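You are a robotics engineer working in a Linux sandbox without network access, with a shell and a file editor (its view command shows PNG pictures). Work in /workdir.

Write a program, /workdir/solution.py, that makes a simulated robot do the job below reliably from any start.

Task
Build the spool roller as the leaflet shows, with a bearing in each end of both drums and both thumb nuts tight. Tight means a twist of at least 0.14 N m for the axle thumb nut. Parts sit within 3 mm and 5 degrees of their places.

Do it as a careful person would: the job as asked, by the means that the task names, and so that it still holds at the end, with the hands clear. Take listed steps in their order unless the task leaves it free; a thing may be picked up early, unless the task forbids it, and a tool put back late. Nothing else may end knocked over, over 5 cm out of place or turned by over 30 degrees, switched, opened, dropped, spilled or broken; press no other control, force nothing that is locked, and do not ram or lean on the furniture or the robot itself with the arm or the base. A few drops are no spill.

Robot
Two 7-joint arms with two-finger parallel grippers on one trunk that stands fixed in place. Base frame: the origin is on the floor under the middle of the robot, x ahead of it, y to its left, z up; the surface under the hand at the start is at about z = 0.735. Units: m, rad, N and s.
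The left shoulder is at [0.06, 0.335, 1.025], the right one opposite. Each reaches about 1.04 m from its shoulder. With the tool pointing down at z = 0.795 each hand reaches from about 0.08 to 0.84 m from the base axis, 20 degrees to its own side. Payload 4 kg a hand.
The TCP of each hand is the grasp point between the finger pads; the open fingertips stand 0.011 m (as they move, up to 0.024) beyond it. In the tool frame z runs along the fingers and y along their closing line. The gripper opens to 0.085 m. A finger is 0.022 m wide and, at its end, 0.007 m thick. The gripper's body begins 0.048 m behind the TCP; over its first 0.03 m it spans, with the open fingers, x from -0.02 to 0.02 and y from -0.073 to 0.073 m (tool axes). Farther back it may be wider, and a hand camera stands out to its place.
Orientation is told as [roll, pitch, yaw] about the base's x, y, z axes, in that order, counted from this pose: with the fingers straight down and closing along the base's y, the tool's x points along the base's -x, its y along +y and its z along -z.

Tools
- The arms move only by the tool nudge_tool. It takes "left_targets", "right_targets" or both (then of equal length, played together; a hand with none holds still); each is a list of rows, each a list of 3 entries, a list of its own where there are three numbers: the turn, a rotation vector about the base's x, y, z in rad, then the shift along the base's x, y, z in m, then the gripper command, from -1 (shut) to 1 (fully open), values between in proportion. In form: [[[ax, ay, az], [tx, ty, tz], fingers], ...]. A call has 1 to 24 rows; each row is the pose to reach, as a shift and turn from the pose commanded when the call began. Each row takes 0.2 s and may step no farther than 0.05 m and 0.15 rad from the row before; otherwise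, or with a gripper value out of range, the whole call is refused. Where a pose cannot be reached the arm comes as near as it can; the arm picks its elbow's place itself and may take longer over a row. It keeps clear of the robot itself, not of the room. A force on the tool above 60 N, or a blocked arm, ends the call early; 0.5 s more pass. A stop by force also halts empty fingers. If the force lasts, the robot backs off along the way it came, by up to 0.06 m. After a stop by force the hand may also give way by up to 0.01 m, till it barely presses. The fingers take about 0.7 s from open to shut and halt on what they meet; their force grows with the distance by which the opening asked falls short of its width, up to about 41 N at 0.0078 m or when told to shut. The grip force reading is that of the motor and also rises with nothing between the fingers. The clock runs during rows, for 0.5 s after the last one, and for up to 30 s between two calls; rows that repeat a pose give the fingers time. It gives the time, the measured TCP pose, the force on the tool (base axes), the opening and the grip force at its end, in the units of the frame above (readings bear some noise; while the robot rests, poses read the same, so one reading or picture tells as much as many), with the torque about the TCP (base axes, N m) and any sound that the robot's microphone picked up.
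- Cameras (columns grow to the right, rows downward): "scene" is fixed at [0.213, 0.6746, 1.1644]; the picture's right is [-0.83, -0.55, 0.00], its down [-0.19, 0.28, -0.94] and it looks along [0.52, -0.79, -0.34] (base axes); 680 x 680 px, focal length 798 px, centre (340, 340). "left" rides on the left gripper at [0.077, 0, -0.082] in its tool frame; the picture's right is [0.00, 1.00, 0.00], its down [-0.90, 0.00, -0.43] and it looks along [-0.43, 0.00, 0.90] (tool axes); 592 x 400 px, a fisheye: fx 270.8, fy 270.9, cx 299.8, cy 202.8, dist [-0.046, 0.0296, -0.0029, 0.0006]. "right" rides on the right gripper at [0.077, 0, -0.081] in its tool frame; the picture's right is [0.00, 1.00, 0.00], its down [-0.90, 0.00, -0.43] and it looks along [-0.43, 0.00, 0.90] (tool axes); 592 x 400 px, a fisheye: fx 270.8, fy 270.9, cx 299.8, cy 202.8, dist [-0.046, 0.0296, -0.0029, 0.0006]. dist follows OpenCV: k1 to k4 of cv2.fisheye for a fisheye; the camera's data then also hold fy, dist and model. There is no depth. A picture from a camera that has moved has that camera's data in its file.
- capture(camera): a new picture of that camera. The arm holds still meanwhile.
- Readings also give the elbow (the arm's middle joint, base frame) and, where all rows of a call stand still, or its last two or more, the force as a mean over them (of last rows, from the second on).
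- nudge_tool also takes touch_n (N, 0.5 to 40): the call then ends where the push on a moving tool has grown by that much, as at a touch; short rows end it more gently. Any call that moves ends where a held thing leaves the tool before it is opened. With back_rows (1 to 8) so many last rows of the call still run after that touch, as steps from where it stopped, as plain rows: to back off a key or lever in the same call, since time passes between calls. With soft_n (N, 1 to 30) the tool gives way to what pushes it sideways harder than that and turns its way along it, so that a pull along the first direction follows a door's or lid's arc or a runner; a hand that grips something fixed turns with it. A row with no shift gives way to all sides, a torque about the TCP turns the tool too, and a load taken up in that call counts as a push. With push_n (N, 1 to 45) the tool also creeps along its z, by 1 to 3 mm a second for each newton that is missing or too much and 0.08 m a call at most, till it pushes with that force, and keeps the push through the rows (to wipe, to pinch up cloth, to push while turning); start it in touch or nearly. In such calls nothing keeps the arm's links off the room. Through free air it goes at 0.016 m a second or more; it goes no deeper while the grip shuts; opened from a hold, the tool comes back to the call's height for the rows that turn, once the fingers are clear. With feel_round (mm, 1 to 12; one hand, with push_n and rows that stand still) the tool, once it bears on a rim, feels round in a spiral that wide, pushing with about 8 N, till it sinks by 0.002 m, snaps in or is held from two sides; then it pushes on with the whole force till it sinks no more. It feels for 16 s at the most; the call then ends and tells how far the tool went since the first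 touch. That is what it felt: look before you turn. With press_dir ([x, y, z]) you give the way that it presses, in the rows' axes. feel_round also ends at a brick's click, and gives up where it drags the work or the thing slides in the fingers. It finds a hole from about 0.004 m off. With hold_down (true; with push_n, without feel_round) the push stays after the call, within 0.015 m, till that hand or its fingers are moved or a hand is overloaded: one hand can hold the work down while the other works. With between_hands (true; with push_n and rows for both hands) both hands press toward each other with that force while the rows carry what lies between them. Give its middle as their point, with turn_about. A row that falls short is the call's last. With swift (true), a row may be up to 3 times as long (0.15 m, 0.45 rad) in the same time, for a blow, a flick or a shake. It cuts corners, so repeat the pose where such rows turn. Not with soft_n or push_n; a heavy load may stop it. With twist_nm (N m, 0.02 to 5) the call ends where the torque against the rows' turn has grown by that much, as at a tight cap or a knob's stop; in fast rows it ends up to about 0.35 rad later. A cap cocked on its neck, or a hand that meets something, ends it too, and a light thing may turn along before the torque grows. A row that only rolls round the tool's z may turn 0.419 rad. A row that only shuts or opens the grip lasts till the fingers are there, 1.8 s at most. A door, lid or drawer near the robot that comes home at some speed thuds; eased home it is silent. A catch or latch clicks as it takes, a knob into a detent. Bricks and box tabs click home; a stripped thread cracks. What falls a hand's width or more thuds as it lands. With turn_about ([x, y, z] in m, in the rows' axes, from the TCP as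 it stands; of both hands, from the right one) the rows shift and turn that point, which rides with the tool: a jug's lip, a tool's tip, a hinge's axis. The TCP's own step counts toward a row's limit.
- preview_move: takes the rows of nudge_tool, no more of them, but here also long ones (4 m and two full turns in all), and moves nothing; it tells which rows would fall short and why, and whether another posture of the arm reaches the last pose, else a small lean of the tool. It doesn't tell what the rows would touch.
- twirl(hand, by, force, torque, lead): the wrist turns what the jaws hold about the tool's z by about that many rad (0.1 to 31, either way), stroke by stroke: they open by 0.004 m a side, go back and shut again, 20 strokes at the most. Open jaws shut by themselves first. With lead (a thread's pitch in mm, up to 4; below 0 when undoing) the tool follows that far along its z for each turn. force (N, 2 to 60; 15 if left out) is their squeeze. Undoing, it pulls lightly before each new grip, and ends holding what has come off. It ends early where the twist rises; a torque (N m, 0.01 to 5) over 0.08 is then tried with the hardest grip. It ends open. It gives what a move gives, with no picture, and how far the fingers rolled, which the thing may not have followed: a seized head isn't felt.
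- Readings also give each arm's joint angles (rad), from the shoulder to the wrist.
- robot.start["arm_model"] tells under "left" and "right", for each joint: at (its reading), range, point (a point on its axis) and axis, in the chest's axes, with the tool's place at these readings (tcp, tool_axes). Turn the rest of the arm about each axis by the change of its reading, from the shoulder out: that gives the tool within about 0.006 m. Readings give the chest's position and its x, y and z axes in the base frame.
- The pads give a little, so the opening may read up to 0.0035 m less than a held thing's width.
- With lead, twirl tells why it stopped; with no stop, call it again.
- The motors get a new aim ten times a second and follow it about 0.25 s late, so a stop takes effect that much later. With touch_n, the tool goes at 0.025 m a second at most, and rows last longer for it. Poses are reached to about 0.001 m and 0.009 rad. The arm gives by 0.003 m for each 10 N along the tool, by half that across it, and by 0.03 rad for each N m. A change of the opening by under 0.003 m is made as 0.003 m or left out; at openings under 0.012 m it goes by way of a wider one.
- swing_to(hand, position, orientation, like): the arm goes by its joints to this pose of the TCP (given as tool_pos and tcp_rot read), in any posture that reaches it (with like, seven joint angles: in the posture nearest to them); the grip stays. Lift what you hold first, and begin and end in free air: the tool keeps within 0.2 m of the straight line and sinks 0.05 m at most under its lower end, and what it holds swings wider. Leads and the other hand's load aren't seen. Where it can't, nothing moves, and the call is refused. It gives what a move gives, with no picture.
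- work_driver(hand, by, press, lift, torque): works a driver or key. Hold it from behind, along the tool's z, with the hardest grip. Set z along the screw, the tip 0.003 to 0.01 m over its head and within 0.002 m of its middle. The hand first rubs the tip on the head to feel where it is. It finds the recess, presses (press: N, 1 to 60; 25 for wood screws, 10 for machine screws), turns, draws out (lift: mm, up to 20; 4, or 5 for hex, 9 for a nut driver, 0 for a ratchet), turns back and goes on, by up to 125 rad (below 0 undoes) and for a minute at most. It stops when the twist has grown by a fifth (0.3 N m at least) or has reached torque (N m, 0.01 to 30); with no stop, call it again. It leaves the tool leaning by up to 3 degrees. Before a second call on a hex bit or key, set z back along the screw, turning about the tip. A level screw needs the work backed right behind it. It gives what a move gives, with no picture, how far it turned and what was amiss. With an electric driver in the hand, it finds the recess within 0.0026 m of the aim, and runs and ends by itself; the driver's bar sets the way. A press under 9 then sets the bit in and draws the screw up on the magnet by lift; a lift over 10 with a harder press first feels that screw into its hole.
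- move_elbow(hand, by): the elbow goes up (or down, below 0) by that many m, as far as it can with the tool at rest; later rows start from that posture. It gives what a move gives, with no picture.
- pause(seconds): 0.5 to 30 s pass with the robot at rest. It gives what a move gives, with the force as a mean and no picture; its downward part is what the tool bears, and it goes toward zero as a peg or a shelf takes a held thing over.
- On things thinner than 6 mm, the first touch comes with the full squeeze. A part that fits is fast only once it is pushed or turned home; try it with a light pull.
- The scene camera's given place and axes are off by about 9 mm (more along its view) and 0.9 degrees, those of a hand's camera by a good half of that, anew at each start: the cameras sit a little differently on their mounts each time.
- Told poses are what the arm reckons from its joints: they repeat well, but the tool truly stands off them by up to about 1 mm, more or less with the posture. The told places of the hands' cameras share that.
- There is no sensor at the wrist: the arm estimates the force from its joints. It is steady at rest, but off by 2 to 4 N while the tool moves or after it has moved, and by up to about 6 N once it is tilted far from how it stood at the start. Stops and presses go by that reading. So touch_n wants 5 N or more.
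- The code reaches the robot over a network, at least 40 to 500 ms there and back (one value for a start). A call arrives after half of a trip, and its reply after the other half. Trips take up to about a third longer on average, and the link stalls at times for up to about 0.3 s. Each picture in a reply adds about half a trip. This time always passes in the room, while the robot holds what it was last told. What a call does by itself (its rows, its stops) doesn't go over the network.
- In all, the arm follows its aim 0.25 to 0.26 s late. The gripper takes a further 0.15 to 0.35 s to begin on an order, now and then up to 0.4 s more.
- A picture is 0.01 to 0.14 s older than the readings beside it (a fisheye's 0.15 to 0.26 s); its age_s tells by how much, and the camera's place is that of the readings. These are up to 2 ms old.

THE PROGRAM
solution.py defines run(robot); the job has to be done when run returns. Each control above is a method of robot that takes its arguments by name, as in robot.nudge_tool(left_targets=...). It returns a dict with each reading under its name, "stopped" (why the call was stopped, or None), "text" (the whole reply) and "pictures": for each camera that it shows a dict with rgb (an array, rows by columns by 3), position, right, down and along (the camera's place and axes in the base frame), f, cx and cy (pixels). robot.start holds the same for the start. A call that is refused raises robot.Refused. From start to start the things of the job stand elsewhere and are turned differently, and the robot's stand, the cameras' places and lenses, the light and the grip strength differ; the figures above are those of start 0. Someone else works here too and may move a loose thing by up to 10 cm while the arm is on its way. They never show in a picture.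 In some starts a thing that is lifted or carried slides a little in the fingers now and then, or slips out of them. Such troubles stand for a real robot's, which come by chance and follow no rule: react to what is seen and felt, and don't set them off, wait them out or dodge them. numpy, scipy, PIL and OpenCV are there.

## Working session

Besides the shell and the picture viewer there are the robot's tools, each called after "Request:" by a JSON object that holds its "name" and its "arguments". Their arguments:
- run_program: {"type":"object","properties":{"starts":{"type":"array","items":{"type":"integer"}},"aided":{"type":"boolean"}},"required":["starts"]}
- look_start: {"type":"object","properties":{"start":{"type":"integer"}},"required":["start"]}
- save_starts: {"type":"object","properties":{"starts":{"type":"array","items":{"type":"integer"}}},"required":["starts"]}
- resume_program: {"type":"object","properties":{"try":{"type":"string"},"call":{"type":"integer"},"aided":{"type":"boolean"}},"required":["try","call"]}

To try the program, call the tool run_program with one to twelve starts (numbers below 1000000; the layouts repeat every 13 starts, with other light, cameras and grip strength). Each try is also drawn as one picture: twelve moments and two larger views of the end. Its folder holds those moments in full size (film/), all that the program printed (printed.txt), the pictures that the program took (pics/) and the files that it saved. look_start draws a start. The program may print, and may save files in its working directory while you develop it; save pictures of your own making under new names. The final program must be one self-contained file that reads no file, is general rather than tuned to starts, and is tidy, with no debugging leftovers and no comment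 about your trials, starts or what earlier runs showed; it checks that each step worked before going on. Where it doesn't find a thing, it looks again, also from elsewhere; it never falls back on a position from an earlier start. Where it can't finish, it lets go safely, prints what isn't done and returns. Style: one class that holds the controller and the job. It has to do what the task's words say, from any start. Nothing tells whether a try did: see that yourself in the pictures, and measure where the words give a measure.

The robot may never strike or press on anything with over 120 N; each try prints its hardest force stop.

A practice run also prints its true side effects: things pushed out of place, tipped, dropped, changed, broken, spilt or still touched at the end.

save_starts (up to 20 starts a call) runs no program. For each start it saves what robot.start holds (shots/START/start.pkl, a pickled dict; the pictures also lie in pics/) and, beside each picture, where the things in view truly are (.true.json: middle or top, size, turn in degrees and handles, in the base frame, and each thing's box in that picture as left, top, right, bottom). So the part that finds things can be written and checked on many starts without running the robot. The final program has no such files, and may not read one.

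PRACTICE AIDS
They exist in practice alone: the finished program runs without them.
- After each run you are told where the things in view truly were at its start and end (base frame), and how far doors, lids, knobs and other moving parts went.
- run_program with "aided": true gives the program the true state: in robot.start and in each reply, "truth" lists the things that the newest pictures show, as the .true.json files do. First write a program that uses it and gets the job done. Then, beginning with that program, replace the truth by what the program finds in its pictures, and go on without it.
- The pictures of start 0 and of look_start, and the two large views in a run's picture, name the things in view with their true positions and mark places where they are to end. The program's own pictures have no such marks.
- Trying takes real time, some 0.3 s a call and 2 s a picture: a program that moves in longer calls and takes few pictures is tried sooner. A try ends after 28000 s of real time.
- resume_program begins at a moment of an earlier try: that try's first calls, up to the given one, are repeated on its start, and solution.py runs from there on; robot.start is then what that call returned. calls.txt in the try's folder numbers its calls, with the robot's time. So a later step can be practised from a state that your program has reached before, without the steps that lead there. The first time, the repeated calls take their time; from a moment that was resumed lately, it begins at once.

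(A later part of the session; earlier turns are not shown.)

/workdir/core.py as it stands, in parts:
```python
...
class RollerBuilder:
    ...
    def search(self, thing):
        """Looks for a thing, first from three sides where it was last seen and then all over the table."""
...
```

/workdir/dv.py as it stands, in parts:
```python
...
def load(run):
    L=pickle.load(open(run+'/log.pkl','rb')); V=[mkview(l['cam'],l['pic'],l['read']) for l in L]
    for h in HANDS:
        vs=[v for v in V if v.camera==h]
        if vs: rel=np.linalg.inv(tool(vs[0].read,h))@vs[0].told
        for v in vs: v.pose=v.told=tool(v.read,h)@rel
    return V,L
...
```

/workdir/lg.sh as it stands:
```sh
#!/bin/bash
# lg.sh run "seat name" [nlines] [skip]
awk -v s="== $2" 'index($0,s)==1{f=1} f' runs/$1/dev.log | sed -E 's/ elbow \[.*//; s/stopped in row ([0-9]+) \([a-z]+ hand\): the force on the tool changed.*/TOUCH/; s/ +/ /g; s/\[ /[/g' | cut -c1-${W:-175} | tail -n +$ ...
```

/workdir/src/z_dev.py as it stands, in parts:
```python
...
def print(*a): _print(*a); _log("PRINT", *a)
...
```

```bash
cd /workdir && awk '/== thumb nut 2/{f=1} f' runs/021_start47/dev.log | awk '$1+0>975 && $1+0<1066 {p=1} $1+0>=1066{p=0} p' | sed -E 's/ +/ /g; s/\[ /[/g' | awk '/twists/{printf " | %s %s\n",$2,$3; next} /turn_nut|tighten/{printf "%s", substr($0,1,140); next} {print substr($0,1,170)}'
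```

```text
 976.3 tighten r [0.6705 -0.0305 0.8651] az 101 tilt -0 err [-0.3 -0.5 -0.3] 0.009 w 24.5 f 28 F [-0.6, -1.9, 0.0] Tz 0.26  | 0.14 0.02
 977.1 tighten r [0.6705 -0.03 0.8651] az 98 tilt -0 err [-0.3 0. -0.3] 0.011 w 24.5 f 28 F [-2.1, -2.5, -0.5] Tz 0.30  | 0.18 0.03
 978.9 tighten r [0.6705 -0.0294 0.8651] az 95 tilt -0 err [-0.3 0.6 -0.3] 0.005 w 23.9 f 28 F [-1.1, 0.2, -0.5] Tz 0.16  | 0.04 0.05
 979.8 tighten r [0.6707 -0.0299 0.8651] az 92 tilt -0 err [-0.1 0.1 -0.3] 0.012 w 23.9 f 28 F [-1.3, 1.2, -1.2] Tz 0.34  | 0.22 0.07
 980.7 tighten r [0.671 -0.03 0.8651] az 89 tilt -0 err [0.2 0. -0.3] 0.007 w 23.9 f 28 F [-1.5, 0.2, -0.9] Tz 0.38  | 0.26 0.06
 981.5 tighten r [0.6706 -0.0302 0.865 ] az 86 tilt -0 err [-0.2 -0.2 -0.4] 0.010 w 23.9 f 28 F [-0.3, -0.8, -0.7] Tz 0.22  | 0.10 0.11
 982.5 tighten r [0.6702 -0.0306 0.8651] az 83 tilt -0 err [-0.6 -0.6 -0.3] 0.014 w 24.5 f 28 F [-2.4, 0.3, -0.3] Tz 0.46  | 0.34 0.13
 983.5 tighten r [0.6704 -0.0302 0.865 ] az 80 tilt -0 err [-0.4 -0.2 -0.4] 0.013 w 24.5 f 28 F [-2.3, -1.8, -0.9] Tz 0.43  | 0.31 0.23
 984.4 tighten r [0.6699 -0.0305 0.865 ] az 77 tilt -0 err [-0.9 -0.5 -0.4] 0.014 w 24.5 f 28 F [-3.0, -1.5, -0.7] Tz 0.36  | 0.24 0.22
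 985.3 tighten r [0.6702 -0.0303 0.865 ] az 74 tilt -0 err [-0.6 -0.3 -0.4] 0.014 w 24.8 f 28 F [-1.8, -1.2, -0.5] Tz 0.50  | 0.38 0.23
 986.2 tighten r [0.67 -0.0302 0.865 ] az 71 tilt -0 err [-0.8 -0.2 -0.4] 0.007 w 24.8 f 28 F [-2.1, 0.3, -1.2] Tz 0.36  | 0.24 0.19
 987.4 set_finge r [0.671 -0.0308 0.8653] az 70 tilt -0 err [0.2 -0.8 -0.1] 0.006 w 35.6 f 0 F [0.8, -0.1, -1.8] Tz 0.17 
 988.3 regrip_nu r [0.6709 -0.0307 0.8651] az 70 tilt -0 err [0.1 -0.7 -0.3] 0.005 w 35.6 f 0 F [0.7, -0.3, -1.4] Tz 0.17 
 989.6 regrip_nu r [0.6714 -0.0305 0.865 ] az 107 tilt -0 err [0.6 -0.5 -0.4] 0.008 w 35.6 f 0 F [0.1, 0.5, -1.0] Tz -0.06 
 990.9 set_finge r [0.6709 -0.0307 0.865 ] az 107 tilt -0 err [0.1 -0.7 -0.4] 0.006 w 24.8 f 28 F [0.9, -1.3, -0.3] Tz 0.12 
 991.8 tighten r [0.6705 -0.0309 0.865 ] az 104 tilt -0 err [-0.3 -0.9 -0.4] 0.011 w 24.8 f 28 F [-1.4, -1.6, -0.8] Tz 0.27  | 0.15 0.03
 992.7 tighten r [0.6705 -0.0308 0.865 ] az 101 tilt -0 err [-0.3 -0.8 -0.4] 0.007 w 24.8 f 27 F [-2.2, -1.6, -0.7] Tz 0.31  | 0.19 0.04
 993.6 tighten r [0.6704 -0.0308 0.865 ] az 98 tilt -0 err [-0.4 -0.8 -0.4] 0.008 w 24.8 f 28 F [-1.1, -2.1, -0.3] Tz 0.19  | 0.07 0.03
 994.5 tighten r [0.6708 -0.0308 0.865 ] az 95 tilt -0 err [0. -0.8 -0.4] 0.009 w 24.5 f 28 F [-1.7, -1.7, 0.7] Tz 0.10  | -0.02 0.07
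 995.5 tighten r [0.671 -0.0305 0.8647] az 92 tilt -0 err [0.2 -0.5 -0.7] 0.005 w 24.5 f 28 F [0.3, 0.6, -0.7] Tz 0.24  | 0.12 -0.01
 996.4 tighten r [0.6703 -0.0304 0.8648] az 89 tilt -0 err [-0.5 -0.4 -0.6] 0.009 w 23.9 f 28 F [-0.1, -1.3, -0.9] Tz 0.08  | -0.04 0.01
 997.3 tighten r [0.6703 -0.0306 0.8649] az 86 tilt -0 err [-0.5 -0.6 -0.5] 0.008 w 23.9 f 28 F [-1.1, -2.7, -0.3] Tz 0.32  | 0.20 0.04
 998.2 tighten r [0.6703 -0.0301 0.8648] az 83 tilt -1 err [-0.5 -0.1 -0.6] 0.015 w 24.5 f 28 F [-1.4, -1.1, -0.3] Tz 0.38  | 0.26 0.02
 999.1 tighten r [0.6698 -0.0299 0.8649] az 80 tilt -0 err [-1. 0.1 -0.5] 0.015 w 24.5 f 27 F [-2.2, -0.6, -0.4] Tz 0.30  | 0.18 0.10
 1000.0 tighten r [0.6699 -0.03 0.865 ] az 77 tilt -0 err [-0.9 0. -0.4] 0.015 w 24.5 f 28 F [-2.6, -2.0, 0.3] Tz 0.29  | 0.17 0.12
 1000.9 tighten r [0.6693 -0.0295 0.8649] az 74 tilt -0 err [-1.5 0.5 -0.5] 0.013 w 24.8 f 28 F [-1.3, -1.0, -0.2] Tz 0.16  | 0.04 0.10
 1001.8 tighten r [0.6696 -0.0297 0.8649] az 71 tilt -0 err [-1.2 0.3 -0.5] 0.011 w 24.8 f 28 F [-3.4, -0.4, 0.3] Tz 0.12  | 0.00 0.18
 1003.0 set_finge r [0.6715 -0.0303 0.8648] az 71 tilt -0 err [0.7 -0.3 -0.6] 0.006 w 35.6 f 0 F [-0.4, 0.7, -0.5] Tz -0.03 
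 look #73 right (fit_nut) elbow [0.439, -0.241, 1.1839] q [0.251, 1.194, -0.887, 0.627, 0.81, 1.527, 0.508]
 measure axle cheek match 0.73 at [0.6716 0.0206 0.7495] lean 0.0 yaw -91.7 moved [0.8 0.6 0. ] [0. 0. -1.7] TRUE err [1.6 -0.3 0. ] tilt 0 yaw -92.0
 1005.6 regrip_nu r [0.6692 -0.0298 0.8663] az 71 tilt 0 err [-0.9 -0.4 0.9] 0.005 w 35.6 f 0 F [-0.3, -0.8, -0.6] Tz 0.03 
 1008.1 regrip_nu r [0.6697 -0.0296 0.865 ] az 177 tilt 0 err [-0.4 -0.2 -0.4] 0.004 w 35.6 f 0 F [0.0, -1.0, -1.4] Tz 0.08 
 1009.5 set_finge r [0.6698 -0.03 0.8654] az 176 tilt 0 err [-0.3 -0.6 0. ] 0.005 w 23.9 f 28 F [0.0, -1.7, 0.1] Tz 0.03 
 1012.7 turn_nut r [0.6695 -0.033 0.8661] az 137 tilt 0 err [-1.5 -3.3 0.8] 0.017 w 24.5 f 27 F [-4.5, -6.9, 1.8] Tz 0.39  | 0.36 0.13
 1014.8 set_finge r [0.6691 -0.0333 0.8656] az 138 tilt -0 err [-1.9 -3.6 0.3] 0.021 w 36.4 f 0 F [0.7, -0.6, 0.7] Tz -0.01 
 look #74 right (fit_nut) elbow [0.4458, -0.2529, 1.175] q [0.22, 1.22, -1.033, 0.648, 0.941, 1.56, 1.639]
 measure axle cheek match 0.76 at [0.6679 0.0216 0.7495] lean 0.0 yaw -95.5 moved [-3.8 1. 0. ] [-0. 0. -3.7] TRUE err [0.9 -0. 0. ] tilt 0 yaw -95.0
 1017.3 regrip_nu r [0.6642 -0.0247 0.8652] az 137 tilt -0 err [1.1 3.5 -0.1] 0.017 w 36.4 f 0 F [0.7, 0.4, -0.5] Tz 0.01 
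 1018.4 regrip_nu r [0.6643 -0.0237 0.8651] az 106 tilt 0 err [1.2 4.5 -0.2] 0.019 w 36.4 f 0 F [0.8, 0.0, -2.1] Tz 0.12 
 1019.7 set_finge r [0.6643 -0.0256 0.8658] az 105 tilt -0 err [1.2 2.6 0.5] 0.021 w 24.5 f 28 F [1.1, -2.8, 0.8] Tz -0.10 
 1020.6 tighten r [0.6639 -0.0252 0.8658] az 103 tilt 0 err [0.8 3. 0.5] 0.012 w 24.8 f 28 F [-0.9, -2.7, -0.1] Tz 0.31  | 0.41 0.02
 1021.5 tighten r [0.6639 -0.0246 0.8659] az 100 tilt 0 err [0.8 3.6 0.6] 0.015 w 24.8 f 27 F [-0.6, -3.4, 3.1] Tz 0.20  | 0.30 0.03
 1022.4 tighten r [0.6642 -0.025 0.8658] az 97 tilt -0 err [1.1 3.2 0.5] 0.014 w 24.8 f 28 F [-0.4, -1.7, 2.5] Tz 0.23  | 0.33 0.03
 1023.3 tighten r [0.6643 -0.0244 0.8658] az 94 tilt 0 err [1.2 3.8 0.5] 0.019 w 24.8 f 28 F [1.2, -1.8, 2.4] Tz 0.13  | 0.23 0.05
 1024.2 tighten r [0.6646 -0.0242 0.8656] az 91 tilt 0 err [1.5 4. 0.3] 0.015 w 24.5 f 28 F [-1.1, 0.6, 2.2] Tz 0.20  | 0.30 0.03
 1025.1 tighten r [0.6648 -0.0242 0.8655] az 87 tilt 0 err [1.7 4. 0.2] 0.020 w 24.5 f 28 F [1.5, 0.0, 1.6] Tz 0.26  | 0.36 0.01
 1026.0 tighten r [0.6646 -0.0243 0.8655] az 85 tilt 0 err [1.5 3.9 0.2] 0.016 w 23.9 f 28 F [1.8, -0.5, 0.0] Tz 0.27  | 0.37 0.01
 1026.9 tighten r [0.6637 -0.0241 0.8656] az 82 tilt 0 err [0.6 4.1 0.3] 0.010 w 23.9 f 28 F [-0.1, -0.8, -0.5] Tz 0.25  | 0.35 0.05
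 1027.8 tighten r [0.664 -0.0244 0.8656] az 79 tilt -0 err [0.9 3.8 0.3] 0.009 w 24.5 f 28 F [-0.6, -2.0, -0.2] Tz 0.36  | 0.46 0.06
 1028.7 tighten r [0.6638 -0.0241 0.8656] az 76 tilt 0 err [0.7 4.1 0.3] 0.013 w 24.5 f 28 F [-2.4, -1.5, -0.2] Tz 0.37  | 0.47 0.11
 1029.6 tighten r [0.6639 -0.0244 0.8655] az 73 tilt 0 err [0.8 3.8 0.2] 0.014 w 24.5 f 28 F [-1.7, -2.3, -1.5] Tz 0.44  | 0.54 0.10
 1030.5 tighten r [0.6642 -0.0242 0.8656] az 70 tilt 1 err [1.1 4. 0.3] 0.015 w 24.8 f 28 F [-1.4, 0.7, -0.9] Tz 0.43  | 0.53 0.14
 1031.8 set_finge r [0.6643 -0.0245 0.8657] az 69 tilt 0 err [1.2 3.7 0.4] 0.023 w 35.6 f 0 F [0.9, 0.8, -1.0] Tz 0.07 
 1032.7 regrip_nu r [0.6642 -0.0244 0.8658] az 69 tilt 0 err [1.1 3.8 0.5] 0.023 w 35.6 f 0 F [0.9, 0.7, -0.7] Tz 0.07 
 1034.0 regrip_nu r [0.6642 -0.0239 0.8649] az 106 tilt 0 err [1.1 4.3 -0.4] 0.017 w 35.6 f 0 F [0.0, -0.5, 0.1] Tz -0.19 
 1035.3 set_finge r [0.664 -0.0252 0.8662] az 106 tilt 0 err [0.9 3. 0.9] 0.016 w 24.5 f 27 F [-0.8, -1.8, 0.8] Tz 0.22 
 1036.3 tighten r [0.664 -0.0247 0.8662] az 103 tilt -0 err [0.9 3.5 0.9] 0.009 w 24.8 f 28 F [-1.3, -1.8, 2.1] Tz 0.28  | 0.06 -0.00
 1037.4 tighten r [0.664 -0.0247 0.8661] az 100 tilt 0 err [0.9 3.5 0.8] 0.015 w 24.8 f 28 F [-0.4, -2.8, 1.2] Tz 0.16  | -0.06 -0.03
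 1038.3 tighten r [0.6641 -0.0244 0.8659] az 97 tilt 0 err [1. 3.8 0.6] 0.012 w 24.8 f 28 F [-0.2, -0.3, 1.6] Tz 0.15  | -0.07 -0.01
 1039.2 tighten r [0.6644 -0.0245 0.8658] az 94 tilt 0 err [1.3 3.7 0.5] 0.013 w 24.8 f 28 F [-0.5, -1.5, 2.5] Tz 0.30  | 0.08 -0.01
 1040.0 tighten r [0.6644 -0.0243 0.8657] az 91 tilt 0 err [1.3 3.9 0.4] 0.019 w 24.5 f 28 F [1.0, -1.6, 2.6] Tz 0.25  | 0.03 -0.04
 1040.9 tighten r [0.6646 -0.0242 0.8657] az 87 tilt 0 err [1.5 4. 0.4] 0.022 w 24.5 f 28 F [1.2, -0.4, 2.3] Tz 0.03  | -0.19 -0.05
 1041.8 tighten r [0.6649 -0.0243 0.8658] az 85 tilt 0 err [1.8 3.9 0.5] 0.017 w 23.9 f 28 F [2.1, 0.9, 2.1] Tz 0.33  | 0.11 -0.04
 1042.7 tighten r [0.6648 -0.0244 0.8657] az 82 tilt 0 err [1.7 3.8 0.4] 0.015 w 23.9 f 28 F [1.6, -0.3, 2.7] Tz 0.27  | 0.05 -0.01
 1043.6 tighten r [0.6633 -0.0242 0.8658] az 79 tilt -0 err [0.2 4. 0.5] 0.009 w 23.9 f 28 F [-1.6, 0.0, 0.4] Tz 0.52  | 0.30 0.03
 1044.5 tighten r [0.6638 -0.0247 0.8658] az 76 tilt 0 err [0.7 3.5 0.5] 0.008 w 24.5 f 28 F [-2.4, -0.6, 0.6] Tz 0.52  | 0.30 0.06
 1045.6 tighten r [0.6642 -0.0244 0.8656] az 73 tilt 0 err [1.1 3.8 0.3] 0.011 w 24.5 f 28 F [-2.1, 0.2, 0.2] Tz 0.45  | 0.23 0.07
 1046.5 tighten r [0.6643 -0.0248 0.8656] az 70 tilt 0 err [1.2 3.4 0.3] 0.007 w 24.8 f 28 F [-1.6, -1.2, 0.3] Tz 0.30  | 0.08 0.03
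 1047.9 set_finge r [0.6649 -0.024 0.8656] az 70 tilt 0 err [1.8 4.2 0.3] 0.019 w 35.6 f 0 F [0.1, -1.4, -1.9] Tz 0.09 
 look #75 right (fit_nut) elbow [0.4379, -0.2431, 1.188] q [0.246, 1.183, -0.906, 0.668, 0.82, 1.51, 0.457]
 measure axle cheek match 0.73 at [0.6678 0.0207 0.7495] lean 0.0 yaw -96.0 moved [-0. -0.9 0. ] [0. 0. -0.6] TRUE err [0.9 0.2 0. ] tilt 0 yaw -96.0
 1050.4 regrip_nu r [0.6625 -0.0291 0.8653] az 70 tilt 0 err [-0.1 -0.1 0. ] 0.005 w 35.6 f 0 F [1.8, -1.0, -0.7] Tz 0.18 
 1053.0 regrip_nu r [0.6627 -0.0295 0.8655] az 176 tilt 0 err [0.1 -0.5 0.2] 0.006 w 35.6 f 0 F [1.2, 0.4, 0.5] Tz 0.03 
 1054.5 set_finge r [0.6626 -0.0295 0.8654] az 176 tilt 0 err [0. -0.5 0.1] 0.007 w 24.5 f 28 F [0.6, 0.1, 0.2] Tz 0.23 
 1056.7 turn_nut r [0.6697 -0.0341 0.8659] az 137 tilt 0 err [-1.3 -4.4 0.8] 0.015 w 24.5 f 28 F [-3.7, -7.1, 2.6] Tz 0.39  | 0.16 0.06
 1059.0 turn_nut r [0.675 -0.0406 0.8672] az 96 tilt -1 err [4. -10.9 2.2] 0.021 w 19.3 f 28 F [0.9, -12.4, 3.7] Tz 0.09  | -0.14 0.09
 1062.0 turn_nut r [0.675 -0.0409 0.8654] az 56 tilt -1 err [4. -11.2 0.6] 0.025 w 0.0 f 22 F [1.1, -0.4, -0.6] Tz 0.09 stopped in row 8 (ri 1063.5 set_finge r [0.6758 -0.0431 0.8659] az 56 tilt -1 err [0.8 -2.2 0.5] 0.005 w 36.4 f 0 F [1.3, -5.5, -1.0] Tz 0.09 
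 look #76 right (fit_nut) elbow [0.4398, -0.246, 1.1859] q [0.237, 1.189, -0.887, 0.637, 0.826, 1.529, 0.251]
 MISSED axle cheek match 0.09 at [0.6698 0.019 0.7495] lean 0.0 yaw -93.8 moved [1.9 -1.7 -0. ] [-0. -0. 2.2] TRUE err [-5.2 -13.7 -2. ] tilt 1 yaw -88.0
PRINT thumb nut 2: the axle cheek is no longer where it was
```

```bash
cd /workdir && grep -h -o "stopped in row.*" runs/02[01]*/dev.log | sed -E 's/[0-9]+/N/g' | sort | uniq -c | sort -rn | head; cat > tw.py <<'E'
import re,glob,sys,pickle
import numpy as np
import core
for f in sorted(glob.glob('runs/%s*/dev.log'%sys.argv[1])):
    L=open(f).read().split('\n'); S=pickle.load(open(f.replace('dev.log','shots.pkl'),'rb'))
    def yaw(k,xy):
        c=[t for t in S[k]['truth'] or [] if t['name']=='axle thumb nut' and np.linalg.norm(np.array(t['centre'][:2])-xy)<0.02]
        return (c[0]['yaw'],c[0]['centre'][2]) if c else None
    cur=[];last=None;line='';xy=None
    for i,l in enumerate(L):
        if l.startswith('== thumb'): print(f[5:16],l)
        if re.match(r'\s+[\d.]+ tighten',l):
            cur.append([float(x) for x in L[i+1].split()[1:3]]); xy=np.array(re.search(r'\[([^\]]*)\]',l).group(1).split(),float)[:2]; g=re.search(r' f (\d+)',l).group(1)
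        elif cur and re.match(r'\s+[\d.]+ ',l):
            c=np.array(cur); line+=' [hand %.2f holder %.2f verdict %.2f]'%(c[6:,0].mean(),c[6:,1].mean(),sorted(c.mean(1))[-3]); cur=[]
        m=re.match(r'\s+look #(\d+)',l)
        if m:
            k=int(m.group(1))
            if line: print('   f',g,yaw(last,xy),'->',yaw(k,xy),line); line=''
            last=k
E
python tw.py 0[12][6-9,0-1]
```

```text
     45 stopped in row N (left hand): the force on the tool changed by as much as was asked; the commanded pose now li {'stopped in row N (left hand)': "the force on the tool changed by as much as was asked; the commanded pose now lies on the row's line, as far along as the tool got"}
     17 stopped in row N (right hand): the force on the tool changed by as much as was asked; the commanded pose now l {'stopped in row N (right hand)': "the force on the tool changed by as much as was asked; the commanded pose now lies on the row's line, as far along as the tool got"}
      4 stopped in row N (right hand): the held thing left the tool; the commanded pose is now the measured one {'stopped in row N (right hand)': 'the held thing left the tool; the commanded pose is now the measured one'}
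      2 stopped in row N (left hand): the torque grew by the amount asked; the commanded pose is now the measured one {'stopped in row N (left hand)': 'the torque grew by the amount asked; the commanded pose is now the measured one'}
      2 stopped in row N (left hand): the held thing left the tool; the commanded pose is now the measured one {'stopped in row N (left hand)': 'the held thing left the tool; the commanded pose is now the measured one'}
      1 stopped in row N (right hand): the torque grew by the amount asked; the commanded pose is now the measured one {'stopped in row N (right hand)': 'the torque grew by the amount asked; the commanded pose is now the measured one'}
      1 stopped in row N (left hand): the held thing left the tool; the commanded pose is now the measured one {'heard': 'thud', 'stopped in row N (left hand)': 'the held thing left the tool; the commanded pose is now the measured one'}
016_start13 == thumb nut 1
   f 21 (72.0, 0.845) -> (36.0, 0.845)  [hand 0.17 holder 0.03 verdict 0.12]
   f 20 (-67.0, 0.844) -> (-68.0, 0.844)  [hand 0.17 holder 0.07 verdict 0.17]
016_start13 == thumb nut 2
   f 21 (152.0, 0.847) -> (116.0, 0.846)  [hand -0.04 holder 0.01 verdict 0.04]
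   f 21 (15.0, 0.844) -> (10.0, 0.844)  [hand 0.19 holder 0.24 verdict 0.21]
016_start23 == thumb nut 1
   f 30 (-97.0, 0.844) -> (-100.0, 0.844)  [hand 0.23 holder 0.38 verdict 0.33]
016_start23 == thumb nut 2
   f 30 (-137.0, 0.844) -> (-140.0, 0.844)  [hand 0.17 holder 0.18 verdict 0.21]
017_start13 == thumb nut 1
   f 21 (-64.0, 0.844) -> (-66.0, 0.844)  [hand 0.24 holder 0.12 verdict 0.24] [hand 0.20 holder 0.09 verdict 0.26]
017_start13 == thumb nut 2
   f 21 (15.0, 0.844) -> (9.0, 0.844)  [hand 0.39 holder 0.20 verdict 0.30] [hand 0.33 holder 0.16 verdict 0.28]
017_start17 == thumb nut 1
   f 28 (118.0, 0.846) -> (82.0, 0.846)  [hand 0.01 holder 0.05 verdict 0.04]
   f 28 (163.0, 0.844) -> (155.0, 0.844)  [hand 0.43 holder 0.27 verdict 0.35] [hand 0.33 holder 0.24 verdict 0.29]
017_start17 == thumb nut 2
017_start19 == thumb nut 1
   f 35 (51.0, 0.844) -> (30.0, 0.844)  [hand 0.35 holder 0.22 verdict 0.26] [hand 0.21 holder 0.47 verdict 0.38]
017_start19 == thumb nut 2
   f 34 (-23.0, 0.845) -> (-60.0, 0.845)  [hand 0.10 holder -0.00 verdict 0.04]
   f 34 (-66.0, 0.844) -> (-66.0, 0.844)  [hand 0.19 holder 0.24 verdict 0.34] [hand 0.36 holder 0.27 verdict 0.42]
017_start20 == thumb nut 1
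   f 42 (16.0, 0.844) -> (15.0, 0.844)  [hand 0.43 holder 0.35 verdict 0.43] [hand 0.36 holder 0.44 verdict 0.39]
017_start20 == thumb nut 2
   f 43 (-43.0, 0.847) -> (-79.0, 0.846)  [hand 0.08 holder -0.01 verdict 0.04]
   f 42 (173.0, 0.844) -> (172.0, 0.844)  [hand 0.40 holder 0.27 verdict 0.45] [hand 0.33 holder 0.29 verdict 0.45]
018_start17 == thumb nut 1
   f 28 (67.0, 0.844) -> (66.0, 0.844)  [hand 0.33 holder 0.29 verdict 0.37] [hand 0.29 holder 0.14 verdict 0.26]
018_start17 == thumb nut 2
   f 28 (7.0, 0.848) -> (-30.0, 0.848)  [hand -0.08 holder -0.00 verdict 0.01]
   f 27 (-30.0, 0.845) -> (-67.0, 0.845)  [hand 0.03 holder 0.02 verdict 0.03]
   f 28 (144.0, 0.844) -> (143.0, 0.844)  [hand 0.18 holder 0.31 verdict 0.33] [hand 0.24 holder 0.30 verdict 0.34]
018_start18 == thumb nut 1
   f 38 (62.0, 0.844) -> (61.0, 0.844)  [hand 0.31 holder 0.37 verdict 0.44] [hand 0.26 holder 0.23 verdict 0.32]
018_start18 == thumb nut 2
   f 38 (36.0, 0.844) -> (35.0, 0.844)  [hand 0.25 holder 0.38 verdict 0.36] [hand 0.21 holder 0.20 verdict 0.26]
018_start20 == thumb nut 1
   f 43 (-78.0, 0.848) -> (-115.0, 0.848)  [hand -0.01 holder -0.01 verdict 0.01]
   f 43 (86.0, 0.844) -> (81.0, 0.844)  [hand 0.15 holder 0.35 verdict 0.31] [hand 0.26 holder 0.53 verdict 0.46]
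018_start20 == thumb nut 2
018_start24 == thumb nut 1
   f 42 (24.0, 0.846) -> (-13.0, 0.846)  [hand 0.15 holder 0.00 verdict 0.07]
   f 43 (4.0, 0.844) -> (4.0, 0.844)  [hand 0.28 holder 0.24 verdict 0.38] [hand 0.32 holder 0.48 verdict 0.53]
018_start24 == thumb nut 2
   f 42 (111.0, 0.844) -> (110.0, 0.844)  [hand 0.27 holder 0.40 verdict 0.46] [hand 0.27 holder 0.41 verdict 0.46]
019_start24 == thumb nut 1
   f 43 (136.0, 0.844) -> (118.0, 0.844)  [hand 0.32 holder 0.14 verdict 0.29] [hand 0.20 holder 0.39 verdict 0.35]
019_start24 == thumb nut 2
   f 43 (-178.0, 0.844) -> (179.0, 0.844)  [hand 0.40 holder 0.20 verdict 0.35] [hand 0.31 holder 0.17 verdict 0.34]
020_start17 == thumb nut 1
   f 28 (48.0, 0.844) -> (48.0, 0.844)  [hand 0.35 holder 0.29 verdict 0.34] [hand 0.29 holder 0.35 verdict 0.33]
020_start17 == thumb nut 2
020_start18 == thumb nut 1
   f 38 (61.0, 0.844) -> (60.0, 0.844)  [hand 0.23 holder 0.28 verdict 0.35] [hand 0.31 holder 0.31 verdict 0.44]
020_start18 == thumb nut 2
   f 38 (67.0, 0.844) -> (67.0, 0.844)  [hand 0.30 holder 0.26 verdict 0.34] [hand 0.29 holder 0.34 verdict 0.35]
021_start40 == thumb nut 1
   f 24 (146.0, 0.844) -> (145.0, 0.844)  [hand 0.12 holder 0.21 verdict 0.24] [hand 0.26 holder 0.22 verdict 0.35]
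021_start40 == thumb nut 2
   f 24 (-99.0, 0.844) -> (-101.0, 0.844)  [hand 0.20 holder 0.14 verdict 0.26] [hand 0.04 holder 0.20 verdict 0.11]
   f 24 (-99.0, 0.844) -> (-100.0, 0.844)  [hand 0.19 holder 0.10 verdict 0.18] [hand 0.19 holder 0.05 verdict 0.18]
021_start41 == thumb nut 1
   f 33 (148.0, 0.844) -> (148.0, 0.844)  [hand 0.25 holder 0.16 verdict 0.32] [hand -0.00 holder 0.20 verdict 0.28]
021_start41 == thumb nut 2
   f 33 (62.0, 0.845) -> (26.0, 0.845)  [hand -0.07 holder -0.00 verdict -0.02]
   f 33 (-102.0, 0.844) -> (-103.0, 0.844)  [hand 0.32 holder 0.30 verdict 0.35] [hand 0.17 holder 0.27 verdict 0.23]
021_start42 == thumb nut 1
   f 32 (-67.0, 0.844) -> (-67.0, 0.844)  [hand 0.39 holder 0.40 verdict 0.49] [hand 0.27 holder 0.23 verdict 0.33]
021_start42 == thumb nut 2
   f 32 (12.0, 0.845) -> (-24.0, 0.845)  [hand -0.06 holder 0.01 verdict 0.01]
   f 32 (60.0, 0.844) -> (51.0, 0.844)  [hand 0.31 holder 0.30 verdict 0.41] [hand 0.36 holder 0.32 verdict 0.43]
021_start47 == thumb nut 1
   f 28 (85.0, 0.846) -> (49.0, 0.845)  [hand 0.04 holder 0.03 verdict 0.05]
   f 27 (-116.0, 0.844) -> (-117.0, 0.844)  [hand 0.14 holder 0.10 verdict 0.21] [hand 0.25 holder 0.11 verdict 0.25]
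021_start47 == thumb nut 2
   f 28 (23.0, 0.845) -> (-13.0, 0.844)  [hand 0.12 holder 0.01 verdict 0.09]
   f 28 (108.0, 0.844) -> (102.0, 0.844)  [hand 0.27 holder 0.18 verdict 0.24] [hand 0.14 holder 0.09 verdict 0.14]
   f 28 (98.0, 0.844) -> (97.0, 0.844)  [hand 0.45 holder 0.08 verdict 0.29] [hand 0.18 holder 0.02 verdict 0.15]
   f 28 (99.0, 0.844) -> (98.0, 0.844)  [hand 0.08 holder 0.22 verdict 0.16]
   f 27 (100.0, 0.844) -> (99.0, 0.844)  [hand 0.37 holder 0.23 verdict 0.35] [hand 0.36 holder 0.17 verdict 0.30]
021_start48 == thumb nut 1
   f 44 (-19.0, 0.844) -> (-25.0, 0.844)  [hand 0.11 holder 0.31 verdict 0.28] [hand 0.19 holder 0.34 verdict 0.41]
021_start48 == thumb nut 2
   f 44 (165.0, 0.844) -> (163.0, 0.844)  [hand 0.34 holder 0.38 verdict 0.41] [hand 0.32 holder 0.32 verdict 0.39]
021_start51 == thumb nut 1
   f 40 (-25.0, 0.844) -> (-26.0, 0.844)  [hand 0.29 holder 0.20 verdict 0.37] [hand 0.10 holder 0.20 verdict 0.24]
021_start51 == thumb nut 2
   f 41 (-56.0, 0.844) -> (-92.0, 0.844)  [hand -0.00 holder 0.01 verdict 0.02]
   f 41 (84.0, 0.844) -> (84.0, 0.844)  [hand 0.29 holder 0.32 verdict 0.40] [hand 0.38 holder 0.32 verdict 0.52]
```

```bash
cd /workdir && awk '/== thumb nut 2/{f=1} f' runs/021_start47/dev.log | awk '$1+0>1255 {p=1} p' | sed -E 's/ +/ /g; s/\[ /[/g' | grep -v -E " tighten|look #" | awk '/twists/{next} {print substr($0,1,150)}' | head -48; W=170 ./lg.sh 021_start47 "loose cheek" 45 | grep -v "look #" | tail -n +12
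```

```text
 1256.5 set_finge r [0.6656 -0.0255 0.8641] az 69 tilt -0 err [1.3 2.3 -0.7] 0.015 w 35.6 f 0 F [1.7, 0.9, -0.2] Tz -0.10 
 measure axle cheek match 0.76 at [0.6679 0.0202 0.7495] lean 0.0 yaw -94.7 moved [-0.3 -1.9 0. ] [-0. -0. -0.2] TRUE err [0.9 -0.5 0. ] tilt 0 yaw -9
 1259.0 regrip_nu r [0.6642 -0.0299 0.8656] az 69 tilt 1 err [0.4 -0.3 0.8] 0.009 w 35.6 f 0 F [0.7, 1.0, -0.3] Tz -0.07 
 1261.2 regrip_nu r [0.6642 -0.0297 0.8655] az 177 tilt 0 err [0.4 -0.1 0.7] 0.008 w 35.6 f 0 F [1.0, -0.8, 0.9] Tz -0.07 
 1262.7 set_finge r [0.6639 -0.0294 0.8653] az 176 tilt 0 err [0.1 0.2 0.5] 0.004 w 23.9 f 28 F [1.2, -0.8, 0.6] Tz -0.05 
 1266.2 turn_nut r [0.6707 -0.0343 0.8656] az 137 tilt 0 err [-0.3 -4.6 0.8] 0.015 w 24.5 f 28 F [-2.0, -7.4, 3.1] Tz 0.32 
 1268.5 turn_nut r [0.6753 -0.041 0.8669] az 96 tilt -1 err [4.3 -11.3 2.1] 0.017 w 18.7 f 28 F [1.4, -13.1, 3.2] Tz -0.24 
 1269.8 set_finge r [0.6733 -0.0396 0.8655] az 96 tilt -1 err [2.3 -9.9 0.7] 0.010 w 36.4 f 2 F [-0.6, -12.8, 1.8] Tz 0.19 
 measure axle cheek match 0.65 at [0.6678 0.0266 0.7495] lean 0.0 yaw -94.9 moved [-0.1 6.4 0. ] [-0. 0. -0.2] TRUE err [0.8 -0.1 -1. ] tilt 1 yaw -95
 1272.2 regrip_nu r [0.6629 -0.0159 0.8633] az 96 tilt 0 err [-0.6 7.3 -1.5] 0.007 w 36.0 f 0 F [2.1, -1.1, 0.2] Tz 0.09 
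 1273.5 regrip_nu r [0.6614 -0.0135 0.8645] az 106 tilt 1 err [-2.1 9.7 -0.3] 0.015 w 36.0 f 0 F [0.8, 0.5, -1.1] Tz -0.05 
 1275.1 set_finge r [0.6607 -0.0106 0.865 ] az 107 tilt 1 err [-2.8 12.6 0.2] 0.019 w 0.0 f 18 F [1.4, 2.6, 0.0] Tz -0.23 
PRINT thumb nut 2: the right hand didn't get hold of the nut
 1276.4 set_finge r [0.6616 -0.0132 0.8641] az 106 tilt 1 err [-1.9 10. -0.7] 0.014 w 32.0 f 0 F [1.4, 0.4, -1.0] Tz -0.17 
 1278.0 rise r [0.6614 -0.0134 0.883 ] az 106 tilt 1 err [-2.1 9.8 -0.3] 0.014 w 32.0 f 0 F [1.5, 0.0, -2.4] Tz -0.09 
 1279.3 set_finge l [0.6647 0.0766 0.792 ] az -45 tilt 50 err [0.2 -0.2 -0.2] 0.004 w 56.3 f 0 F [2.1, 1.8, -0.7] Tz 0.10 
 1285.6 rise l [0.5896 0.1512 0.8815] az -45 tilt 50 err [0.4 -0.1 0.3] 0.003 w 56.3 f 0 F [0.3, 0.6, -1.9] Tz 0.15 
 stroke right 0 177 -123
 1289.3 go r [0.5976 -0.4002 0.8896] az 10 tilt 16 err [-2.4 9.8 -0.4] 0.017 w 40.0 f 0 F [1.8, 1.3, -0.9] Tz -0.26 
 1290.7 go l [0.5792 0.0627 0.8945] az -45 tilt 37 err [0.6 1.1 0.1] 0.005 w 56.3 f 0 F [1.8, 2.0, -1.6] Tz 0.01 
 measure axle cheek match 0.80 at [0.6697 0.0187 0.7496] lean 0.0 yaw -90.8 moved [1.9 -7.8 0. ] [-0. -0. 4.1] TRUE err [1.7 0.8 0.1] tilt 0 yaw -91.0
 seat True nut match 0.88 at [0.6687 -0.0315 0.8439] lean 0.0 yaw -90.8 moved [-0.3 -0.2 0.3] [0. -0. 0.] TRUE err [1.7 0.5 -0.1] tilt 0 yaw 102.0
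 1294.2 go l [0.5869 0.1524 0.8828] az -45 tilt 50 err [-0.5 0.7 -0.2] 0.004 w 56.3 f 0 F [0.9, 0.3, -2.1] Tz 0.10 
 measure axle cheek match 0.87 at [0.6691 0.0189 0.7496] lean 0.0 yaw -90.9 moved [-0.6 0.1 0. ] [0. -0. -0.2] TRUE err [1. 0.9 0.1] tilt 0 yaw -91.0
 1296.6 steady l [0.5877 0.1522 0.8825] az -45 tilt 50 err [0.6 0.1 -0.5] 0.004 w 56.3 f 0 F [0.1, 0.2, -2.5] Tz 0.22 
 1302.9 approach l [0.6644 0.0756 0.7919] az -45 tilt 50 err [1. 0.2 -0.4] 0.004 w 56.3 f 0 F [2.1, 1.3, -2.0] Tz -0.07 
 1304.4 set_finge l [0.6641 0.0751 0.7924] az -45 tilt 50 err [0.7 -0.3 0.1] 0.007 w 29.2 f 28 F [0.5, -0.1, -1.3] Tz 0.14 
 1305.3 steady l [0.6647 0.0763 0.7923] az -45 tilt 50 err [0.1 -0.5 0.1] 0.008 w 29.2 f 28 F [0.2, -1.7, -1.5] Tz 0.07 
 1310.9 go r [0.6665 -0.0215 0.8823] az 177 tilt 1 err [-2.2 10. -0.6] 0.014 w 36.0 f 0 F [0.3, -0.4, -0.8] Tz 0.06 
 1312.5 approach r [0.6675 -0.0215 0.8732] az 177 tilt 1 err [-1.2 10. 8.1] 0.014 w 36.0 f 0 F [1.0, 0.3, 1.2] Tz -0.03 stopped in row 1 (right hand):
 1313.7 approach r [0.6676 -0.0321 0.8682] az 177 tilt 0 err [-1.1 -0.6 3.1] 0.004 w 38.3 f 2 F [-0.5, -0.9, 5.3] Tz -0.01 
 1314.6 set_finge r [0.6678 -0.0326 0.8678] az 177 tilt 0 err [-0.9 -1.1 2.7] 0.004 w 38.3 f 2 F [-0.2, -0.8, 5.2] Tz 0.01 
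 measure axle cheek match 0.77 at [0.669 0.0198 0.7495] lean 0.0 yaw -91.8 moved [-1.2 -0.5 0. ] [0. 0. -0.9] TRUE err [0. -0.1 0. ] tilt 1 yaw -92.0
 1317.3 regrip_nu r [0.6681 -0.032 0.8677] az 177 tilt -0 err [0.7 -1.8 2.6] 0.011 w 38.9 f 3 F [-1.2, -3.2, 7.9] Tz -0.22 
 1318.2 regrip_nu r [0.6683 -0.0324 0.8677] az 177 tilt -0 err [0.9 -2.2 2.6] 0.011 w 39.2 f 3 F [-1.3, -3.4, 7.9] Tz -0.21 
 1320.2 set_finge r [0.6692 -0.0327 0.8743] az 177 tilt -0 err [1.8 -2.5 9.2] 0.012 w 0.0 f 21 F [1.3, 0.2, 0.8] Tz -0.13 stopped in row 1 (right hand
PRINT thumb nut 2: the right hand didn't get hold of the nut
 1321.7 set_finge r [0.6693 -0.0326 0.8742] az 177 tilt -0 err [0.1 0.1 -0.1] 0.001 w 32.0 f 0 F [1.4, -0.4, 0.3] Tz 0.03 
 1322.8 rise r [0.6697 -0.0324 0.8825] az 177 tilt -0 err [0.5 0.3 -0.9] 0.001 w 32.0 f 0 F [0.7, 1.1, -0.5] Tz 0.04 
 1324.1 set_finge l [0.6651 0.0771 0.7925] az -45 tilt 50 err [0.5 0.3 0.3] 0.007 w 56.3 f 0 F [1.1, 1.9, -1.5] Tz -0.14 
 1330.3 rise l [0.5904 0.1526 0.8809] az -45 tilt 50 err [0.6 0.6 -0.3] 0.007 w 56.3 f 0 F [1.4, 1.5, -2.2] Tz -0.07 
 stroke right 0 177 -123
 1336.5 go r [0.6003 -0.4098 0.8898] az 10 tilt 15 err [0.3 0.2 -0.2] 0.004 w 40.0 f 0 F [0.4, 0.5, -1.5] Tz -0.11 
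 1338.0 go l [0.5831 0.0549 0.8948] az -45 tilt 37 err [0.5 0.2 0.4] 0.009 w 56.3 f 0 F [0.9, 1.6, -3.2] Tz 0.04 
 measure axle cheek match 0.80 at [0.6699 0.0208 0.7495] lean 0.0 yaw -91.1 moved [0.9 1.1 0. ] [-0. -0. 0.7] TRUE err [1.9 0.9 0. ] tilt 0 yaw -91.0
 seat True nut match 0.89 at [0.6688 -0.0293 0.8436] lean 0.0 yaw -91.1 moved [-0.2 -0.2 0.1] [0. -0. 0.] TRUE err [1.8 0.7 -0.4] tilt 0 yaw 102.0
 1341.4 go l [0.5872 0.1534 0.8828] az -45 tilt 50 err [-0.7 -0.4 -0.2] 0.007 w 56.3 f 0 F [1.4, 1.1, -2.6] Tz -0.04 
 measure axle cheek match 0.86 at [0.67 0.0209 0.7495] lean 0.0 yaw -91.3 moved [0.1 0.1 0. ] [-0. -0. -0.1] TRUE err [2. 1. 0.] tilt 0 yaw -91.0
 377.8 set_finge l [0.7884 0.0339 0.7748] az -90 tilt 45 err [0.5 0.1 1.1] 0.007 w 22.3 f 28 F [2.0, 0.4, 2.2] Tz -0.07 
 383.0 rise l [0.788 0.0335 0.8864] az -90 tilt 45 err [0.1 -0.3 0.7] 0.007 w 22.0 f 28 F [1.6, -0.4, 0.2] Tz 0.00 
 385.0 go l [0.6267 0.0502 0.8865] az -90 tilt 45 err [-0.6 0.6 0.7] 0.003 w 22.0 f 28 F [2.3, 1.3, 0.1] Tz -0.15 
 measure axle cheek match 0.78 at [0.6723 0.0206 0.7495] lean 0.0 yaw -89.9 moved [1.3 1.4 0. ] [0. -0. 0.1] TRUE err [1.3 0.5 0. ] tilt 0 yaw -90.0
 held loose cheek match 0.89 at [0.63 0.0365 0.8695] lean 0.2 yaw -89.7 moved [0.7 -0.2 -0. ] [-0.1 -0. 0. ] TRUE err [1. 0.5 0.5] tilt 0 yaw -90.0
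 (no) loose cheek match 0.89 at [0.63 0.0367 0.8691] lean 0.5 yaw -89.7 moved [0.7 0. -0.3] [-0.6 -0. 0. ] TRUE err [1. 0.7 0.1] tilt 0 yaw -90.0
 387.8 go l [0.6691 0.0335 0.8854] az -90 tilt 45 err [-0.3 -0.4 -0.4] 0.004 w 22.0 f 28 F [0.1, 1.8, -0.5] Tz 0.17 
 389.3 lower_ont l [0.6696 0.0338 0.8657] az -90 tilt 45 err [0.2 -0.1 -0.2] 0.004 w 22.0 f 28 F [0.1, 0.3, -0.3] Tz 0.24 
 391.3 lower_ont l [0.6699 0.0338 0.8541] az -90 tilt 45 err [0.6 -0.1 8.2] 0.012 w 22.0 f 28 F [0.3, 0.3, 0.7] Tz 0.04 TOUCH
 392.5 lower_ont l [0.6695 0.0338 0.8539] az -90 tilt 45 err [0.2 -0.1 8. ] 0.005 w 22.0 f 27 F [3.2, 1.0, 0.1] Tz -0.13 TOUCH
 394.0 set_finge l [0.6695 0.0338 0.8539] az -90 tilt 45 err [0. 0. 0.] 0.000 w 34.0 f 0 F [3.2, 0.7, -0.2] Tz -0.14 
 395.9 rise l [0.67 0.0336 0.8851] az -90 tilt 45 err [0.5 -0.2 -0.3] 0.003 w 34.0 f 0 F [1.4, 1.3, 1.0] Tz -0.03 
 398.0 go l [0.5821 0.1761 0.8964] az -60 tilt 37 err [-0.2 -0.3 -0.2] 0.004 w 40.0 f 0 F [0.6, 0.5, 0.5] Tz 0.06 
 measure axle cheek match 0.84 at [0.6726 0.0207 0.7495] lean 0.0 yaw -89.9 moved [0.3 0.1 0. ] [-0. 0. -0.1] TRUE err [1.6 0.7 0. ] tilt 0 yaw -90.0
 401.9 go l [0.5996 0.4105 0.8904] az -10 tilt 15 err [-0.4 0.5 0.4] 0.003 w 40.0 f 0 F [0.2, 0.9, -2.4] Tz -0.06 
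 404.2 go r [0.5824 -0.1351 0.8972] az 60 tilt 37 err [-0. 0.1 0.6] 0.008 w 40.3 f 0 F [-0.2, 0.5, -1.8] Tz -0.13 
 measure axle cheek match 0.74 at [0.6708 0.0192 0.7495] lean 0.0 yaw -90.0 moved [-1.7 -1.5 0. ] [0. -0. -0.1] TRUE err [-0.2 -0.8 0. ] tilt 0 yaw -90.0
 seat False loose cheek match 0.72 at [0.6709 0.019 0.8383] lean 0.0 yaw -89.9 moved [0. -0.2 5.7] [-0. -0. 0.1] TRUE err [-0.1 -1. 0.3] tilt 12 yaw -90.0
 408.4 go r [0.669 0.0163 0.8869] az 30 tilt 30 err [0.3 -1.5 0.6] 0.002 w 13.7 f 0 F [0.4, 1.3, -1.6] Tz -0.14 
 410.2 press_hom r [0.67 0.0171 0.8624] az 30 tilt 30 err [1.3 -0.7 6.1] 0.008 w 13.7 f 0 F [-0.8, -2.1, 5.0] Tz 0.09 
 412.9 rise r [0.6685 0.019 0.8851] az 30 tilt 30 err [-0.2 1.2 -1.2] 0.002 w 13.7 f 0 F [1.1, 0.0, -2.4] Tz 0.01 
PRINT loose cheek: the loose cheek had stuck on its axle
 414.9 go r [0.5802 -0.1361 0.8959] az 60 tilt 37 err [-0.6 0.6 -0.7] 0.006 w 40.3 f 0 F [0.0, 1.0, -1.5] Tz -0.06 
 measure axle cheek match 0.79 at [0.6712 0.0189 0.7495] lean 0.0 yaw -90.1 moved [0.3 -0.3 0. ] [0. 0. -0.] TRUE err [0.2 -1.1 0. ] tilt 0 yaw -90.0
 seat True loose cheek match 0.88 at [0.6713 0.0189 0.8323] lean 0.1 yaw -90.2 moved [0.1 0.1 -0.2] [-0.1 -0. -0.1] TRUE err [0.3 -1. 0.3] tilt 0 yaw -90.0
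PRINT loose cheek: in place
== thumb nut 1
STATE thumb nut 1 417.6
```

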